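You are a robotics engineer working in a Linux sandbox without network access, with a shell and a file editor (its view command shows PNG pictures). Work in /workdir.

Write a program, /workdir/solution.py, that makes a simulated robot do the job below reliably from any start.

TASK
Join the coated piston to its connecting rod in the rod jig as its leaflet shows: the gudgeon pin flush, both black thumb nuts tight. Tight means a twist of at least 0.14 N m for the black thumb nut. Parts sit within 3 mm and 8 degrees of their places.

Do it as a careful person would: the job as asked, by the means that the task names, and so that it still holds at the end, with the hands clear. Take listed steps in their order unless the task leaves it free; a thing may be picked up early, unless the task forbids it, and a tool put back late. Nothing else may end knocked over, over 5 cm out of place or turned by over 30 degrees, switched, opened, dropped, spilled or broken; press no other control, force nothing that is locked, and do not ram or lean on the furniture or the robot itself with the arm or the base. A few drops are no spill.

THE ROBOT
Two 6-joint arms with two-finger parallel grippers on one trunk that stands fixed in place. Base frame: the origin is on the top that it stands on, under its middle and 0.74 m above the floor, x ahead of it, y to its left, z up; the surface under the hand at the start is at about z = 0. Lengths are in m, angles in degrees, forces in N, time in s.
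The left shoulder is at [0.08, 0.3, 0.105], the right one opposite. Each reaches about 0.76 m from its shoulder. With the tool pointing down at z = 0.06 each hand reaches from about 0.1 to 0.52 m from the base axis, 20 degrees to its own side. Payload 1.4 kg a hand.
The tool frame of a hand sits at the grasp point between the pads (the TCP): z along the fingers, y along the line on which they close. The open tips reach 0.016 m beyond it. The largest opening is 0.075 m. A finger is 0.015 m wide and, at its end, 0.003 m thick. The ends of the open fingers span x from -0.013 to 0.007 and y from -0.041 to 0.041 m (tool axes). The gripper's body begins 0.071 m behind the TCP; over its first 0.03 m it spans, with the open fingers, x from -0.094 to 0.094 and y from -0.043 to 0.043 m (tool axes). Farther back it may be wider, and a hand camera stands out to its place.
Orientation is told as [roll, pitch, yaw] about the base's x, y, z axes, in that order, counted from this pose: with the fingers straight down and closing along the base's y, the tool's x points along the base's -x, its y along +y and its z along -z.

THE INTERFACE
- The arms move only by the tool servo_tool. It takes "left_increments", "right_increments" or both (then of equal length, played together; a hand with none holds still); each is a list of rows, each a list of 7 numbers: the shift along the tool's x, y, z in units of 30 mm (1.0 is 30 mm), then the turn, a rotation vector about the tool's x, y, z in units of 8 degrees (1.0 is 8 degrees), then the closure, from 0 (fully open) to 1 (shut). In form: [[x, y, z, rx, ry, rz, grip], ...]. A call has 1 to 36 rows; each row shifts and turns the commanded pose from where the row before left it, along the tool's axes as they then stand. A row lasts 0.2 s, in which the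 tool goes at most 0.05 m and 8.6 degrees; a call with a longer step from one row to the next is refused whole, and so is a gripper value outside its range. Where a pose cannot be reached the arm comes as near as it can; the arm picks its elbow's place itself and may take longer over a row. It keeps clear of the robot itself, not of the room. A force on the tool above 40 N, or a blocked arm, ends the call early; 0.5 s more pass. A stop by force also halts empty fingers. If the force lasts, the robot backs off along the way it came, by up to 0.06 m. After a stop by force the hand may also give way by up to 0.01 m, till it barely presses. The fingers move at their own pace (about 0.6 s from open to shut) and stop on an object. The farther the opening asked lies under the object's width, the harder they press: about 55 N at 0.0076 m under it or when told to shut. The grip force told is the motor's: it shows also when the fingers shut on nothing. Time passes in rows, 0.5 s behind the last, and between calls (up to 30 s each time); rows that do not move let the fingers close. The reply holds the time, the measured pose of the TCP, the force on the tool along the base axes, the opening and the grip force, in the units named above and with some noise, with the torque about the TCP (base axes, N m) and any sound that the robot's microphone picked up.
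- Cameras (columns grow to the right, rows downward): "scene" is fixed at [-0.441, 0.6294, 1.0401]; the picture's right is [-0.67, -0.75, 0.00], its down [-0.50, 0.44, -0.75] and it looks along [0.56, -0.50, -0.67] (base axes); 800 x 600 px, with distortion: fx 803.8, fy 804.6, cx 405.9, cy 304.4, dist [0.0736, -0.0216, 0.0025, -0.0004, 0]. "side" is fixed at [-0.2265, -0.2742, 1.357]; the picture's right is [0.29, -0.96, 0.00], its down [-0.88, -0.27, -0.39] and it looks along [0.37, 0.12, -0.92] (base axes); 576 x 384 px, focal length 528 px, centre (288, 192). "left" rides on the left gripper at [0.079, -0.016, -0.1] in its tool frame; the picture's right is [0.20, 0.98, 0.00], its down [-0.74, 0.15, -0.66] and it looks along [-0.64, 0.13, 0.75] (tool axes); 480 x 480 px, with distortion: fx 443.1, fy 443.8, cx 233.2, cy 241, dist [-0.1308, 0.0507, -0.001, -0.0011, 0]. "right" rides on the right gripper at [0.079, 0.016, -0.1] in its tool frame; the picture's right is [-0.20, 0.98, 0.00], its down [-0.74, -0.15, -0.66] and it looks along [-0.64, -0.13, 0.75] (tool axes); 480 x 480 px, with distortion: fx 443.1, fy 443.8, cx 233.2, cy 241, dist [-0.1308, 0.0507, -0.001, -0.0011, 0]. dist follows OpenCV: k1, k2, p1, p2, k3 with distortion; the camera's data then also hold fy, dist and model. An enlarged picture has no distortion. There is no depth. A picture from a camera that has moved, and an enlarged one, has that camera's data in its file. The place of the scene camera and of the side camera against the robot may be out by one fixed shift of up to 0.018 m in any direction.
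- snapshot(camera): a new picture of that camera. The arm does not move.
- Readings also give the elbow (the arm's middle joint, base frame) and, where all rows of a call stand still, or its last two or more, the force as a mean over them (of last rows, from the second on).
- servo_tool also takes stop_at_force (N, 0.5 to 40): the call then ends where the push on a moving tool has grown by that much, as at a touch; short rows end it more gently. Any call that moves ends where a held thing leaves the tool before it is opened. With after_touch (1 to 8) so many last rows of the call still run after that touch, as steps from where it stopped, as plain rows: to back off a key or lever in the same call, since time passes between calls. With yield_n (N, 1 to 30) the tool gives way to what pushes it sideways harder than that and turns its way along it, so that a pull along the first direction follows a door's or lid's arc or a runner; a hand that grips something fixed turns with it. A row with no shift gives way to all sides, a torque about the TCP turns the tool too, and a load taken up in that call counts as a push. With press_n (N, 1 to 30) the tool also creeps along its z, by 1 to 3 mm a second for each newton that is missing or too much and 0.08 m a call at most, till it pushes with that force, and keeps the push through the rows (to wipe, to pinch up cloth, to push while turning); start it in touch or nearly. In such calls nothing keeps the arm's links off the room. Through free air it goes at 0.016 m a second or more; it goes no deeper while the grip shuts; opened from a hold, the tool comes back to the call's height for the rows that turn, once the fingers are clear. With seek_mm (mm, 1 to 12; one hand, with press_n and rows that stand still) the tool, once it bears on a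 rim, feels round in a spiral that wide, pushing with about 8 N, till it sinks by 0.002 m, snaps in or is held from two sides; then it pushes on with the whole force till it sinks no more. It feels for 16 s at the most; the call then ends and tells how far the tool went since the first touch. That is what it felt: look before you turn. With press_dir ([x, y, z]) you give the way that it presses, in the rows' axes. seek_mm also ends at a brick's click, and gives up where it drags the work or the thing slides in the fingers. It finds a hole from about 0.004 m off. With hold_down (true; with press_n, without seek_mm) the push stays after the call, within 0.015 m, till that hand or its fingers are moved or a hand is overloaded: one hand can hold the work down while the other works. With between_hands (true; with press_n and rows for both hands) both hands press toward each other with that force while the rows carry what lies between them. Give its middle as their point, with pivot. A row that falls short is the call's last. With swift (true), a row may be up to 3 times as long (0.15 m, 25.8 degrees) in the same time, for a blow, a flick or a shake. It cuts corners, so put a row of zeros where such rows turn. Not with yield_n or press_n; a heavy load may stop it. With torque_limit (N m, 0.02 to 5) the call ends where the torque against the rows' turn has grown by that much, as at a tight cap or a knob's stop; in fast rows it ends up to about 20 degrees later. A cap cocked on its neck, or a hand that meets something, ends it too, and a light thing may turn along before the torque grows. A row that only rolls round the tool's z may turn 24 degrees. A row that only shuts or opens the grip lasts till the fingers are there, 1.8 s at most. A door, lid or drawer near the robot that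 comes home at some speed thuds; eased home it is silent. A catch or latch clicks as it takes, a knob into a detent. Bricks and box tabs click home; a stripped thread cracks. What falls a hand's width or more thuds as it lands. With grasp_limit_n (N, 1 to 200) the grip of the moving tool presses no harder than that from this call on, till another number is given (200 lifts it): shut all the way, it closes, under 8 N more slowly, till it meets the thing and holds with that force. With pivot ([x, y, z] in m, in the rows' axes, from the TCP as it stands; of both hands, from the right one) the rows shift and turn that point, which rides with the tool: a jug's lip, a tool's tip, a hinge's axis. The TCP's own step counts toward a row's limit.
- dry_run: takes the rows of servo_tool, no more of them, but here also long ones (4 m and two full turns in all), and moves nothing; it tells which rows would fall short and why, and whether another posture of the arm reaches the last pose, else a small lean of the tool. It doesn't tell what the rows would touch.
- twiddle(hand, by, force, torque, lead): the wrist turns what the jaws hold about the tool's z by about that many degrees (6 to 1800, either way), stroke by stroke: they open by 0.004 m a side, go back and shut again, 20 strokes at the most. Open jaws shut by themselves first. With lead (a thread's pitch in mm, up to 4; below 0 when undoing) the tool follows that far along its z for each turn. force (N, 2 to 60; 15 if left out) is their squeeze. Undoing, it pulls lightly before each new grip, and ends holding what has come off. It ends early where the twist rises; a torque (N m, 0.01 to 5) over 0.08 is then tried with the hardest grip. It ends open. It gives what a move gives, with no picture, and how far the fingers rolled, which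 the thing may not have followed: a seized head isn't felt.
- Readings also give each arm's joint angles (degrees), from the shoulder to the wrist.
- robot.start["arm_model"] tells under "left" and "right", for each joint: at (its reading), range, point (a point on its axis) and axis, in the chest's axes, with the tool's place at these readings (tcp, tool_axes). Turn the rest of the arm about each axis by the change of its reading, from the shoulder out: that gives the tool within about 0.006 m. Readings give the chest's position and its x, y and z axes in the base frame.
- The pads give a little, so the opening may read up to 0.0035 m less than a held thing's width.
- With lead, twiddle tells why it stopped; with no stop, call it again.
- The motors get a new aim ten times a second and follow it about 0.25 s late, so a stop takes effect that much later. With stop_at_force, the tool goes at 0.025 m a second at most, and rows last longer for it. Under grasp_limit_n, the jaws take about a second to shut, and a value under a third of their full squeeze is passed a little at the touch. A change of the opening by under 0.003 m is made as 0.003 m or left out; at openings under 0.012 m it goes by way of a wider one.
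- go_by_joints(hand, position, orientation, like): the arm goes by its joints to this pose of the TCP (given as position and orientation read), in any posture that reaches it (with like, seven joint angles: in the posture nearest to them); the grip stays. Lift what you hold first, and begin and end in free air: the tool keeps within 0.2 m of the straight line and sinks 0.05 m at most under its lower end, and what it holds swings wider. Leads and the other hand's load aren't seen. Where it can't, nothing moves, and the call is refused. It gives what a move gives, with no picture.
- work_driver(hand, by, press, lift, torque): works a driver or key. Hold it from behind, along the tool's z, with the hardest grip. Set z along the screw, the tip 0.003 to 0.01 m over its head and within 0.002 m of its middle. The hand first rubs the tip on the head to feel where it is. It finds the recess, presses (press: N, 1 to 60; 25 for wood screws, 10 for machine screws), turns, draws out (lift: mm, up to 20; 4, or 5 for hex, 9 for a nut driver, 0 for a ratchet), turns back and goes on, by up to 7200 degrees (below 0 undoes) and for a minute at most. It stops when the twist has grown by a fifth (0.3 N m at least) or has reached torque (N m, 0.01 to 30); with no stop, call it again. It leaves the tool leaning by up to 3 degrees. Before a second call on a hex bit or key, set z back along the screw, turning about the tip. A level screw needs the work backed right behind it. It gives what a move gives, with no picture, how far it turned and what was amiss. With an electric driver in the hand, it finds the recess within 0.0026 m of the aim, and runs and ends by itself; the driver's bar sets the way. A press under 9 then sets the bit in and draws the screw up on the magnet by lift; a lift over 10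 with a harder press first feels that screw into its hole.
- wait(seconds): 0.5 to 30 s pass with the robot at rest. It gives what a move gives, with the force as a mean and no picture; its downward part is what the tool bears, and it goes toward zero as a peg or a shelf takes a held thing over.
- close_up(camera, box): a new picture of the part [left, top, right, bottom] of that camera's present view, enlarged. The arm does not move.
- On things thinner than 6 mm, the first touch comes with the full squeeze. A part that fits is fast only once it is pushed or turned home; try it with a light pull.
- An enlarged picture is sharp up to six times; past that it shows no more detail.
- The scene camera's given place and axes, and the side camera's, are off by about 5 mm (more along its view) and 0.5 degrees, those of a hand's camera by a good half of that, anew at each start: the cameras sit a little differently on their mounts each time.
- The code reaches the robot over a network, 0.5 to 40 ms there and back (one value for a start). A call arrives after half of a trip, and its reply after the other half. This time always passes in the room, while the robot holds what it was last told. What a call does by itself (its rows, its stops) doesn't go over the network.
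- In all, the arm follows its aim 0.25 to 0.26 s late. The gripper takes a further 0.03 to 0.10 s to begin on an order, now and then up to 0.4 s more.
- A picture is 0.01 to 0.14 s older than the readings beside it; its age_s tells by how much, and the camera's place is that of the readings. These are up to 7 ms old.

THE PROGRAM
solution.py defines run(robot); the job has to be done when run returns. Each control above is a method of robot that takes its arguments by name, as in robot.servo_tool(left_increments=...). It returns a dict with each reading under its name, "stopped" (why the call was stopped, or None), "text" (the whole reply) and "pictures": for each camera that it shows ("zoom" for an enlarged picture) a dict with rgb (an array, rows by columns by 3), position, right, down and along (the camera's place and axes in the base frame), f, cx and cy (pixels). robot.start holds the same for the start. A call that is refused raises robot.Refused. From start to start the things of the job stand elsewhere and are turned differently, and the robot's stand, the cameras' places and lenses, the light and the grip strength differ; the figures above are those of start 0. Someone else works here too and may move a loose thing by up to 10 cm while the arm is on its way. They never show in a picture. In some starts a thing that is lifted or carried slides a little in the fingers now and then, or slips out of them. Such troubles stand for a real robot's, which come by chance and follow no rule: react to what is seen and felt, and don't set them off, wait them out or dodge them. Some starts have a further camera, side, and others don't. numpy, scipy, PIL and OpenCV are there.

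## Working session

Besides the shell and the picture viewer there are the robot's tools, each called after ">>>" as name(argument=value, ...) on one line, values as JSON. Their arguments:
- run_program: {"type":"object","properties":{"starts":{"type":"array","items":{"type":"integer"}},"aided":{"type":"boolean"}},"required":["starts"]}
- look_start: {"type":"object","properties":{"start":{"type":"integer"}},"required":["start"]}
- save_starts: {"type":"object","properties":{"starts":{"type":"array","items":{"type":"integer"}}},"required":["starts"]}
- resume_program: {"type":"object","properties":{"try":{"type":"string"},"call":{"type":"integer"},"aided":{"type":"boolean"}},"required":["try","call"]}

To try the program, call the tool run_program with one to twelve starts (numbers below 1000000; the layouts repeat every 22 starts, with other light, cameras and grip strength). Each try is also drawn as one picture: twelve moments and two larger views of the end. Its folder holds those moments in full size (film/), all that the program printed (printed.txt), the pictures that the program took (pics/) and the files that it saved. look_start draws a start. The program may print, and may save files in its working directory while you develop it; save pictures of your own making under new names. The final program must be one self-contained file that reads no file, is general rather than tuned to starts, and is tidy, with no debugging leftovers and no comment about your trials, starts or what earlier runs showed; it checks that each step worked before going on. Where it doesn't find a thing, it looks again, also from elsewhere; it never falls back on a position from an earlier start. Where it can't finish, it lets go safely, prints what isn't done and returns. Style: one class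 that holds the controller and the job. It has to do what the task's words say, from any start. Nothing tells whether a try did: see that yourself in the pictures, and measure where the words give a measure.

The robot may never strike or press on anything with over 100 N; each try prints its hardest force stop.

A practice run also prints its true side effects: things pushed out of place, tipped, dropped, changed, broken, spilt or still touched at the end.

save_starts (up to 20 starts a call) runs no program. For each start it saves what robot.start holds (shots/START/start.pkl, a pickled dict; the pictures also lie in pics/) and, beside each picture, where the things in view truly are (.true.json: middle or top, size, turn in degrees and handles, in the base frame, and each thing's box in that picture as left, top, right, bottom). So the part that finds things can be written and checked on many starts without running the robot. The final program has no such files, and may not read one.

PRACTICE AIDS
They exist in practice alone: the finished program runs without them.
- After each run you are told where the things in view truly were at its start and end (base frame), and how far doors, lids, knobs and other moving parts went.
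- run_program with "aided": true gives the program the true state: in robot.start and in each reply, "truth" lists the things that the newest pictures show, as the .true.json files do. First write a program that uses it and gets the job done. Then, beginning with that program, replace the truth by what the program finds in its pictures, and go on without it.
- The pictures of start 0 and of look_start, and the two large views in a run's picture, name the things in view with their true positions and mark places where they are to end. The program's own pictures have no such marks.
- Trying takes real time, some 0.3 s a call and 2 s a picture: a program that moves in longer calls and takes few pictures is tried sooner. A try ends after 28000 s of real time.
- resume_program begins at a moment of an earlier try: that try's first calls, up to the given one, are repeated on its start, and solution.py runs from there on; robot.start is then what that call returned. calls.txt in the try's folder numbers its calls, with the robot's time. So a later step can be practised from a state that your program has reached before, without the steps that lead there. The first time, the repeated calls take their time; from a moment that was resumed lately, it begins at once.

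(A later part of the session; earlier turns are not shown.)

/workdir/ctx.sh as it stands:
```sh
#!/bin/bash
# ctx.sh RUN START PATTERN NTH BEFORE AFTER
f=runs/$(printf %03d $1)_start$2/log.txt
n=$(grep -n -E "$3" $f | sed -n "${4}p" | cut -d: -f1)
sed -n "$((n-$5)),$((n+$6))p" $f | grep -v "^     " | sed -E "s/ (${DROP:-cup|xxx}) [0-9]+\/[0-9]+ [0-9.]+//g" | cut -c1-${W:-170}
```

```bash
cd /workdir && export DROP="cup|xxx"; grep -n -E "TROUBLE|PICK|STOPPED" runs/028_start14/log.txt | cut -c1-150; ./ctx.sh 28 14 "TROUBLE.*home" 1 44 1 | grep -v "^  #[0-9]* r"
```

```text
15:PICK spool RELAY right 20.3 at [ 358.45 -164.36   24.46] tilts [25, 4] tcp [-2.27  0.    8.53] z [-0.09  0.   -1.  ] x [-1.    0.    0.09] way None
31:PICK cup cup right 16.9 at [ 473.98 -120.78    0.11] tilts [15, 15] tcp [-2.67  0.   21.95] z [ 0.26  0.   -0.97] x [-0.97  0.   -0.26] way [0. 0. 
97:PICK piston piston right 17.4 at [272.62 168.32   0.2 ] tilts [30, 30] tcp [-4.75  0.   43.82] z [ 0.5   0.   -0.87] x [-0.87  0.   -0.5 ] way [0. 
157:PICK rod RELAY left 18.8 at [408.75  58.42   7.88] tilts [16, 16] tcp [ 0.    9.95 88.33] z [ 0.   -0.97  0.26] x [ 0.   -0.26 -0.97] way None cpu
171:PICK rod rod left 17.7 at [260.78 134.6    7.52] tilts [4, 84] tcp [ 0.   10.52 88.91] z [ 0.   -1.   -0.09] x [ 0.    0.09 -1.  ] way [0. 0. 1.] 
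259:PICK pin gudgeon pin right 10.3 at [ 278.66 -179.06    8.25] tilts [33, 30] tcp [ -0.   -24.65  11.52] z [ 0.    0.5  -0.87] x [-0.   -0.87 -0.5 ]
338:TROUBLE the gudgeon pin did not go home
347:PICK pin gudgeon pin right 8.6 at [ 285.12 -175.8     8.04] tilts [33, 48] tcp [ -7.4  -24.65   8.82] z [ 0.56  0.5  -0.66] x [ 0.32 -0.87 -0.38] 
372:TROUBLE the pin has slid in the fingers
382:PICK pin RELAY right 11.8 at [ 290.95 -171.81    8.06] tilts [30, 50] tcp [-6.57 23.9   7.83] z [ 0.56 -0.5  -0.66] x [ 0.32  0.87 -0.38] way None
396:PICK pin gudgeon pin left 19.2 at [250.38  51.36  24.35] tilts [39, 50] tcp [ 0.   26.29  3.04] z [ 0.   -0.77 -0.64] x [ 0.    0.64 -0.77] way [0
498:PICK shell lower shell right 19.6 at [ 167.17 -200.83   19.5 ] tilts [20, 19] tcp [ 9.84  0.   -0.23] z [ 0.34  0.   -0.94] x [-0.94  0.   -0.34] 
555:PICK spool journal right 21.7 at [182.93 -51.53  16.19] tilts [1, 18] tcp [-4.29  0.    3.01] z [ 0.34  0.   -0.94] x [-0.94  0.   -0.34] way [0. 
610:PICK shell upper shell right 14.5 at [ 445.67 -242.5     0.09] tilts [25, 23] tcp [ 13.99   0.   -25.69] z [-0.42  0.    0.91] x [0.91 0.   0.42] 
663:PICK cap cap right 19.1 at [ 434.59 -312.63    0.13] tilts [25, 23] tcp [23.65  0.   20.33] z [ 0.42  0.   -0.91] x [-0.91  0.   -0.42] way [0. 0.
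741:PICK nut near nut right 17.9 at [314.36 -16.3    0.06] tilts [14, 14] tcp [-5.43 -3.14 21.95] z [ 0.22  0.13 -0.97] x [-0.84 -0.48 -0.26] way [0. 
766:TROUBLE the nut has slid in the fingers
768:TROUBLE in regroup .py", line 1882, in put_down
780:  STOPPED right None ['right hand out of reach, approached as far as the arm can']
781:  STOPPED right None ['right hand out of reach, approached as far as the arm can']
785:TROUBLE in regroup 8, in empty_hands
799:PICK nut near nut right 17.3 at [ 518.05 -332.75    0.07] tilts [19, 18] tcp [-6.94  0.   21.37] z [ 0.34  0.   -0.94] x [-0.94  0.   -0.34] way [
865:TROUBLE the near nut has jammed
874:PICK nut near nut right 16.5 at [ 513.58 -335.11    0.15] tilts [25, 25] tcp [-0.   -7.56 20.74] z [ 0.    0.42 -0.91] x [-0.   -0.91 -0.42] way [
1010:PICK nut RELAY left 18.7 at [281.54  52.78  10.02] tilts [35, 41] tcp [ 9.81 -2.63 17.45] z [-0.79  0.21 -0.57] x [ 0.55 -0.15 -0.82] way None cp
1024:PICK nut far nut right 17.8 at [286.61 -17.58   0.06] tilts [14, 15] tcp [-5.43 -3.14 21.95] z [ 0.22  0.13 -0.97] x [-0.84 -0.48 -0.26] way [0. 
1224:TROUBLE the near nut did not get tight
  #186 l [ 0.05 -42.39 -0.40 | 0.99  0.55  1.42]  jig 71/637 0.0 pis 62/284 0.2 rod 66/57 1.8 pin 69/82 1.5
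  settle True 1 4.1 -> [-0.08 -0.95 -0.22 |-1.23 -0.71 -0.73] F [2.6, -0.2, -0.8]
  #188 l [-0.15 -37.04  0.03 | 1.24  0.78  1.15]  jig 69/642 0.3 pis 62/287 0.2 rod 63/95 1.6 pin 58/77 1.7
  settle True 1 4.1 -> [ 0.24  0.07 -0.23 |-1.27 -0.94 -0.57] F [0.9, -0.7, -1.6]
  #190 l [-0.15 -33.60  0.16 | 1.21  0.98  0.62]  jig 69/639 0.2 pis 60/325 0.3 rod 54/116 0.6 pin 59/59 1.5
  settle False 8 4.1 -> [ 0.27  3.02  0.10 |-0.66 -0.90 -0.20] F [0.0, -5.3, -0.5]
  SHOVE [ 0.41 -0.03 -0.14 -0.7   1.58  0.  ] left [-0.09  4.28  0.02 |-0.35 -0.17  0.70] F [1.1, -4.9, 0.3]
  settle True 2 1.5 -> [-0.02 -0.66 -0.16 |-0.25 -0.17  0.40] F [0.4, -0.8, -0.8]
  #192 l [ 0.03 -32.99  0.27 | 0.19  0.20 -1.08]  jig 67/626 0.3 pis 61/342 4.1 rod 50/118 0.7 pin 65/51 1.1
  settle False 2 4.1 -> [-0.22  3.40 -0.35 |-0.22  0.12  0.62] F [1.5, -0.3, -1.0]
  SHOVE [ 0.83 -0.05 -0.28 -1.41  3.18  0.01] left [ 0.36  3.76 -0.43 | 0.16 -0.04  0.40] F [-0.8, -2.1, -2.1]
  settle True 2 1.7 -> [ 0.09  0.37  0.12 | 0.42 -0.07  0.35] F [0.4, 0.0, -2.4]
  #194 l [-0.07 -34.79  0.05 |-0.28  0.05 -0.20]  jig 69/626 0.1 pis 66/313 2.1 rod 54/111 0.4 pin 57/67 0.6
  settle False 1 4.0 -> [-0.01  3.45 -0.46 | 0.08 -0.05  0.25] F [1.4, 0.1, -1.3]
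  SHOVE [ 1.25 -0.08 -0.41 -2.1   4.81  0.02] left [-0.39  1.70 -0.63 |-0.10  0.17 -0.07] F [1.8, -0.1, -1.8]
  #196 l [-0.04 -32.47  0.52 |-0.06 -0.21 -0.36]  jig 67/635 0.1 pis 65/345 0.7 rod 50/123 0.5 pin 65/51 1.0
  settle False 1 4.0 -> [ 0.09  3.99 -0.53 |-0.01  0.19  0.37] F [1.3, -0.8, 0.5]
  SHOVE [ 1.25 -0.08 -0.41 -2.11  4.78  0.01] left [ 0.56  3.54 -0.37 | 0.05  0.13  0.17] F [-2.0, -2.8, -0.7]
  settle True 1 2.0 -> [-0.15 -0.42  0.18 | 0.50  0.33  0.20] F [-0.3, -1.6, -0.7]
  #198 l [ 0.52 -33.50 -0.06 |-0.56 -0.21 -0.53]  jig 67/630 0.1 pis 66/328 0.5 rod 51/119 0.4 pin 66/66 1.3
  settle False 1 4.1 -> [-0.51  3.49 -0.17 | 0.45  0.20  0.50] F [1.9, -0.7, -0.5]
  SHOVE [ 1.66 -0.11 -0.56 -2.85  6.41  0.02] left [-0.33  2.43 -0.43 | 0.11  0.05 -0.12] F [0.3, -0.7, -1.4]
  #200 l [ 0.18 -32.12  0.27 |-0.12 -0.03 -0.37]  jig 66/632 0.3 pis 67/343 0.4 rod 50/122 0.5 pin 60/54 0.5
  settle False 1 4.0 -> [-0.20  4.07 -0.34 | 0.12  0.03  0.37] F [3.6, -0.6, 0.5]
  SHOVE [ 1.66 -0.11 -0.55 -2.83  6.38  0.01] left [ 0.18  3.84 -0.40 | 0.12 -0.03  0.34] F [-0.8, -1.5, -1.8]
  settle True 2 1.7 -> [ 0.21 -0.08  0.29 | 0.55  0.14  0.01] F [-0.6, -1.1, -2.1]
  #202 l [-0.27 -33.18 -0.34 |-0.63 -0.03  0.38]  jig 66/629 0.2 pis 67/322 0.1 rod 50/114 0.4 pin 57/70 0.8
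  settle False 1 4.0 -> [ 0.07  3.48 -0.02 | 0.43  0.08 -0.41] F [1.8, 0.5, -0.5]
  SHOVE [ 2.08 -0.14 -0.69 -3.54  8.01  0.02] left [ 0.45  2.02 -0.14 | 0.01 -0.22 -0.08] F [0.2, -2.8, -2.8]
  #204 l [-0.39 -31.69  0.11 |-0.11  0.25  0.67]  jig 67/638 0.2 pis 67/357 0.2 rod 48/128 0.5 pin 55/60 0.4
  settle False 1 4.0 -> [ 0.18  4.44 -0.13 | 0.09 -0.29 -0.49] F [2.3, -1.0, -1.2]
  SHOVE [ 2.07 -0.13 -0.69 -3.51  7.97  0.03] left [-0.37  3.91 -0.23 |-0.07  0.24 -0.16] F [0.2, -4.1, -2.1]
  settle True 4 1.7 -> [ 0.12  0.56 -0.32 | 0.11  0.07  0.23] F [-0.8, 0.1, -1.8]
  #206 l [-0.19 -33.21  0.40 |-0.13  0.02 -0.47]  jig 69/631 0.0 pis 66/333 0.3 rod 50/120 0.7 pin 57/66 0.7
TROUBLE the gudgeon pin did not go home
REGROUP gudgeon pin
```

```bash
cd /workdir && wc -l src/* && cat build.sh && cat sub.py
```

```text
   192 src/a_geom.py
   125 src/b_arm.py
    72 src/b_models.py
   242 src/b_things.py
   157 src/c_find.py
   209 src/c_vision.py
   285 src/f_move.py
   265 src/g_look.py
   111 src/h_parts.py
   619 src/i_hands.py
    29 src/j_job.py
     4 src/z_run.py
  2310 total
#!/bin/bash
# usage: build.sh [dev tail file]
cd /workdir
if [ -n "$1" ]; then T="devtail.py $1"; else T=src/z_run.py; fi
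cat src/a_*.py src/b_arm.py src/b_models.py src/b_things.py src/c_vision.py src/c_find.py src/[d-y]_*.py $T > solution.py; python -c "import solution"
def sub(f,a,b):
    f='/workdir/'+(f if '.' in f else 'src/'+f+'.py'); s=open(f).read(); assert s.count(a)>=1,(f,a); open(f,'w').write(s.replace(a,b))
def cut(f,a,b,new):
    f='/workdir/'+(f if '.' in f else 'src/'+f+'.py'); s=open(f).read(); i=s.index(a); j=s.index(b,i+1) if b else len(s); open(f,'w').write(s[:i]+new+s[j:])
```

```bash
cd /workdir && cat src/f_move.py
```

```text
# ---------------------------------------------------------------- the job

class Trouble(Exception):
    """A step did not work."""


class PistonJob:
    def __init__(self, robot):
        self.robot, self.mishaps = robot, (Trouble, robot.Refused, ValueError)
        self.rng = np.random.default_rng(0)
        self.doubt = np.zeros((0, 0))
        self.arms = {hand: Record(slot=self.allot(ARM_DOUBT), errors=np.zeros(21), base=ARM_BASE[hand], command=None,
                                  grip=0.0, load=None, hold=None, misses=0, failures=[], sag=np.zeros(6), sides=np.zeros(6),
                                  breaks=np.array([BREAKS, BREAKS]))
                     for hand in HANDS}
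        self.jig, *self.parts = (Record(slot=self.allot([0] * 6), kind=kind, shape=shape, pose=None, place=None)
                                 for kind, shape in [('jig', JIG)] + [(kind, SHAPES[kind]) for kind in PARTS])
        self.jig.place = np.eye(4)
        for thing in [self.jig, *self.parts]:
            thing.biases = {hand: Record(slot=self.allot([1] * 6), value=np.zeros(6), sight=EZ, count=1) for hand in HANDS}
        self.placed = {'jig': self.jig}
        self.room, self.wood, self.lenses = {}, {}, {}
        self.errand = None
        self.note(robot.start)
        for hand, arm in self.arms.items():
            arm.sighted = arm.read
            arm.given_mount = arm.mount = self.find_mount(hand)

    # ------------------------------------------------------------ readings and rows

    def note(self, reply):
        self.readings = reply
        for hand, arm in self.arms.items():
            arm.read = read_joints(reply, hand)
            arm.opening = reply[hand + '_grip_width']
            if arm.load:
                arm.load.pose = self.tool(hand) @ arm.hold
        return reply

    def joints(self, hand):
        return self.arms[hand].read + self.offsets(hand)

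    def offsets(self, hand):
        arm = self.arms[hand]
        return arm.errors[OFFSETS] + arm.errors[PLAY] - BACKLASH * arm.sides

    def margin(self, hand, joints):
        return joint_margin(joints - self.offsets(hand))

    def tool(self, hand):
        return forward(self.arms[hand].base, self.joints(hand))

    def anchor(self, hand):
        """Makes sure that the commanded pose, from which rows count, is known."""
        arm = self.arms[hand]
        if arm.command is None:
            aim = np.clip(arm.read + self.sag(hand, self.joints(hand)), JOINT_LOW, JOINT_HIGH)
            tool = forward(ARM_BASE[hand], aim)
            orientation = Rotation.from_matrix(tool[:3, :3] @ DOWN).as_euler('xyz', degrees=True)
            self.note(self.robot.go_by_joints(hand=hand, position=tool[:3, 3].tolist(), orientation=orientation.tolist(),
                                              like=list(self.readings[hand + '_joint angles'])))
            arm.command = aim

    def rows(self, hand, start, aims):
        tools = forward(ARM_BASE[hand], np.array([start, *aims]))
        steps = inverse(tools[:-1]) @ tools[1:]
        return [[*(step[:3, 3] / 0.03).tolist(), *(rotation_vector(step) / DEG / 8).tolist(), self.arms[hand].grip]
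                for step in steps]

    def play(self, hand, aims, **options):
        """Sends the arm through joint aims, given as readings; tells whether it ran them all."""
        arm = self.arms[hand]
        self.anchor(hand)
        path = [arm.command]
        for aim in np.clip(aims, JOINT_LOW, JOINT_HIGH):
            step = np.abs(self.rows(hand, path[-1], [aim])[0][:6])
            count = int(max(np.linalg.norm(step[:3]) / 1.5, np.linalg.norm(step[3:]))) + 1
            path += list(np.linspace(path[-1], aim, count + 1)[1:])
        for first in range(1, len(path), 36):
            aims = path[first:first + 36]
            reply = self.note(self.robot.servo_tool(**{hand + '_increments': self.rows(hand, arm.command, aims)}, **options))
            arm.command = aims[-1]
            if reply['stopped'] or any('out of reach' in key for key in reply):
                arm.command = None
                return False
        return True

    def sag(self, hand, joints):
        """How much an arm's aims have to lie beyond where it is to rest: what its load needs and what has been learnt."""
        arm = self.arms[hand]
        if not arm.load:
            return arm.sag
        middle = carry(forward(arm.base, joints) @ arm.hold, arm.load.shape.middle)
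        return arm.sag + KINDS[arm.load.kind].weight * joint_effects(arm.base, joints, middle)[2] / STIFFNESS

    def glide(self, hand, path, free=True, push=0, **options):
        """Follows a row of joint angles, leading each joint by its friction and a push; in free air it learns how they sag."""
        arm, aims = self.arms[hand], []
        last = self.joints(hand)
        for joints in path:
            moving = np.abs(joints - last) > 0.08 * DEG
            arm.sides, last = np.where(moving, np.sign(joints - last), arm.sides), np.where(moving, joints, last)
            trailing = np.abs(path[-1] - last) > 0.08 * DEG
            rest = joints - self.offsets(hand) + self.sag(hand, joints)
            aims.append(rest + push + arm.sides * np.where(moving | trailing, LAG, PRELOAD))
        goal = path[-1] - self.offsets(hand)
        if not self.play(hand, [*aims, aims[-1], aims[-1], rest + arm.sides * PRELOAD], **options):
            return False
        learning = 0.4 * moving * (free | (BREAKS == 0) & (len(path) == 1) & ~np.any(push))
        arm.sag = np.clip(arm.sag + learning * np.clip(goal - arm.read, -DEG, DEG), -MOST_SAG, MOST_SAG)
        return True

    def pulse(self, hand, wanted):
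        """Breaks some joints loose for one small step, and learns from it how large a pulse that takes."""
        arm = self.arms[hand]
        self.anchor(hand)
        before, sign, which = arm.read, np.sign(wanted), ((wanted < 0).astype(int), np.arange(6))
        rest = np.where(BREAKS, before + self.sag(hand, self.joints(hand)), arm.command)
        done = self.play(hand, [rest + sign * arm.breaks[which] + wanted / PULSE_GAIN, rest + wanted / 2])
        moved = sign * (arm.read - before)
        least = np.where(moved < 0.04 * DEG, 0.1, -0.15) * BREAKS
        change = np.clip(0.5 * (np.abs(wanted) - moved) / PULSE_GAIN, least, 0.3 * BREAKS)
        arm.breaks[which] = np.clip(arm.breaks[which] + change * np.abs(sign), 0, 2.5 * BREAKS)
        return done

    def error(self, hand, goal, point, tolerance):
        """How far a point of the tool is from where a pose has it, in tolerances along and about the jig's axes."""
        return self.scales(tolerance) @ gap_at(point, self.tool(hand), goal)

    def scales(self, tolerance):
        return block_diag(*[self.jig.pose[:3, :3].T] * 2) / tolerance[:, None]

    def settle(self, hand, goal, point, tolerance, free=True, tries=20):
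        """Brings the tool to a pose by pulses; tells whether it got there. It gives up where longer steps fall short."""
        arm, held_up = self.arms[hand], 0
        learnt = arm.breaks.copy(), arm.sag
        for _ in range(tries):
            gap, start = self.error(hand, goal, point, tolerance), self.joints(hand)
            if np.linalg.norm(gap) < 1 or held_up > 2 * free:
                break
            wanted = steadiest_move(self.scales(tolerance) @ joint_effects(arm.base, start, point), gap)
            if np.abs(wanted).max() > DEG or np.abs(wanted[BREAKS == 0]).max() > 0.15 * DEG:
                wanted *= np.abs(wanted) > BREAKS / 3
                held_up += 3 * (not self.glide(hand, [start + wanted], free))
                held_up += np.abs(start + wanted - self.joints(hand)).max() > 0.8 * DEG
            else:
                held_up += 3 * (not self.pulse(hand, wanted * (BREAKS > 0)))
        there = np.linalg.norm(self.error(hand, goal, point, tolerance)) < 1
        if not there and (held_up > 2 or not free):
            arm.breaks, arm.sag = learnt
        return there

    def advance(self, hand, goal, point, tolerance, free, way, force):
        """Takes a short step along a way, with a force added if it sticks; tells whether the tool came on."""
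        def left():
            return gap_at(point, self.tool(hand), goal)[:3] @ way

        enough = max(1.2 * MM, left() - MM)
        self.settle(hand, goal, point, tolerance, free, 16 if free else 8)
        if left() > enough and force:
            push = force * way @ joint_effects(self.arms[hand].base, self.joints(hand), point)[:3] / STIFFNESS
            self.shift(hand, goal, 8 * MM, False, push)
        return left() < enough

    def straight(self, hand, goal, length):
        """Tool poses on the straight line to a goal, about a length apart."""
        start = self.tool(hand)
        twist = pose_twist(inverse(start) @ goal)
        count = int(np.linalg.norm(twist * FINE_WEIGHTS) / length) + 1
        return np.array([start @ twist_pose(twist * k / count) for k in range(1, count + 1)])

    def shift(self, hand, goal, length=4 * MM, free=True, push=0):
        """Glides on a straight line to a pose of the tool, about a length a row."""
        path = backward(self.arms[hand].base, self.straight(hand, goal, length))
        return (self.margin(hand, path) > -3).all() and self.glide(hand, path, free, push)

    def set_grip(self, hand, opening, **options):
        arm = self.arms[hand]
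        self.anchor(hand)
        arm.grip = float(np.clip(1 - opening / WIDEST, 0, 1))
        self.play(hand, [arm.command] * 3, **options)

    # ------------------------------------------------------------ keeping clear

    def bodies(self, hand):
        arm = self.arms[hand]
        return arm_bodies(hand, arm.base, self.joints(hand), arm.opening)

    def trunk(self):
        shift = np.mean([arm.errors[SHIFT] for arm in self.arms.values()], axis=0)
        return [(MAST, frame(shift))] + [(BASE_PLATE, arm.base) for arm in self.arms.values()]

    def things(self, *without):
        """The jig and the parts, as far as they have been found, as bodies."""
        return [(thing.shape, thing.pose) for thing in [self.jig, *self.parts]
                if thing.pose is not None and not any(thing is other for other in without)]

    def obstacles(self, hand, limit=0.03, without=(), others=None):
        """The distance field of what a hand has to keep from; others stand for the other arm."""
        near = [*self.room.values(), *self.trunk(), *self.things(self.arms[hand].load, *without)]
        far = self.bodies(OTHER[hand]) if others is None else others
        return distance_field(np.r_[body_points(near, 2 * MM), body_points(far, 10 * MM)], limit)

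    def clearance(self, hand, joints, obstacles, opening, close=False):
        """For each set of joint angles, how far the arm keeps from obstacles, the table and itself.

        Close to the work, the load is left out, the fingertips may come nearer to the table, and the room counts the
        less the farther it is from them."""
        arm = self.arms[hand]
        frames = link_frames(arm.base, np.nan_to_num(joints))
        bodies = hand_bodies(np.eye(4), opening) + [(CAMERA_BODY[hand], np.eye(4))]
        links = np.concatenate([carry(frames[k], points) for k, points in LINK_POINTS.items()], axis=1)
        if close:
            fine, coarse = body_points(bodies[:2], 3 * MM), body_points(bodies[:2], 6 * MM)
            groups = [(fine[fine[:, 2] > -8 * MM], 1), (coarse[coarse[:, 2] < -8 * MM], 1.5),
                      (body_points(bodies[2:], 8 * MM), 2.5)]
        else:
            bodies += [(arm.load.shape, arm.hold)] if arm.load else []
            groups = [(body_points(bodies, 14 * MM), 1)]
        room = [np.linalg.norm(frames[4][:, :2, 3] - arm.base[:2, 3], axis=1) - 0.07]
        for points, caution in [(carry(frames[-1], points), caution) for points, caution in groups] + [(links, 1 + 4 * close)]:
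            room += [obstacles(points, caution).min(1), (points[..., 2].min(1) + close * 2.5 * MM) / caution]
        for link, length, radius in ((0, 0.14, 0.06), (1, 0.29, 0.055)):
            local = carry(inverse(frames[link]) @ frames[-1], body_points(bodies, 0.03))
            local[..., 2] -= np.clip(local[..., 2], 0, length)
            room.append(np.linalg.norm(local, axis=2).min(1) - radius)
        return np.min(room, axis=0)

    def route(self, hand, goal, margin):
        """A clear way through the air to some joint angles, as joint angles in short steps, or None."""
        start, opening, obstacles = self.joints(hand), self.arms[hand].opening, self.obstacles(hand)
        ends = np.array([start, goal])
        tight = 0.8 * self.clearance(hand, ends, obstacles, opening) - MM

        def clear(joints):
            away = np.abs((joints[:, None] - ends) * LEVERS).sum(2)
            needed = np.minimum((tight + 0.1 * away).min(1), margin)
            return (self.clearance(hand, joints, obstacles, opening) >= needed)

        nodes, refused = ends, []
        for spread in (0, 8, 15, 25, 40):
            shares = self.rng.choice([0, 0, 0.25, 0.5, 0.75, 1, 1], (4 * spread, 1))
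            lifts = self.rng.uniform(0, 1, (4 * spread, 6)) * [0, -1.5, -1, 1, 0, 0]
            new = start + shares * (goal - start) + spread * DEG * (lifts + self.rng.normal(0, 0.5, lifts.shape))
            new = new[self.margin(hand, new) > 2]
            nodes = np.r_[nodes, new[clear(new)]] if len(new) else nodes
            lengths = np.linalg.norm((nodes[:, None] - nodes) * LEVERS, axis=2) + 0.01
            for _ in range(60):
                for a, b in refused:
                    lengths[a, b] = lengths[b, a] = 0
                before = dijkstra(lengths, indices=1, return_predecessors=True)[1]
                if before[0] < 0:
                    break
                legs, a = {}, 0
                while a != 1:
                    legs[a, before[a]] = joint_steps(nodes[a], nodes[before[a]], 0.02)
                    a = before[a]
                blocked = [leg for leg, steps in legs.items() if not clear(steps).all()]
                if not blocked:
                    return np.concatenate([joint_steps(nodes[a], nodes[b], 0.06) for a, b in legs])
                refused += blocked
        return None

    def travel(self, hand, goal):
        if np.abs(goal - self.joints(hand)).max() < 1.5 * DEG:
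            return True
        for margin in (0.025, 0.025, 0.015, 0.008):
            path = self.route(hand, goal, margin)
            if path is not None and self.glide(hand, path):
                return True
        return False

    def viewpoints(self, hand, point, distances, elevations, count=1500, others=None):
        """Joint angles from which the hand's camera has a point in clear view, above the fingers."""
        arm = self.arms[hand]
        angles = np.c_[self.rng.uniform(-180, 180, count), 90 - self.rng.uniform(*elevations, count),
                       self.rng.uniform(-180, 180, count)]
        cameras = np.tile(np.eye(4), (count, 1, 1))
        cameras[:, :3, :3] = Rotation.from_euler('ZYZ', angles, degrees=True).as_matrix() @ DOWN
        cameras[:, :3, 3] = point - cameras[:, :3, 2] * self.rng.uniform(*distances, (count, 1))
        joints = backward(arm.base, cameras @ turned(EX, -11) @ inverse(arm.mount))
        joints = joints[self.margin(hand, joints) > 5]
        return joints[self.clearance(hand, joints, self.obstacles(hand, others=others), arm.opening) > 0.025]
```

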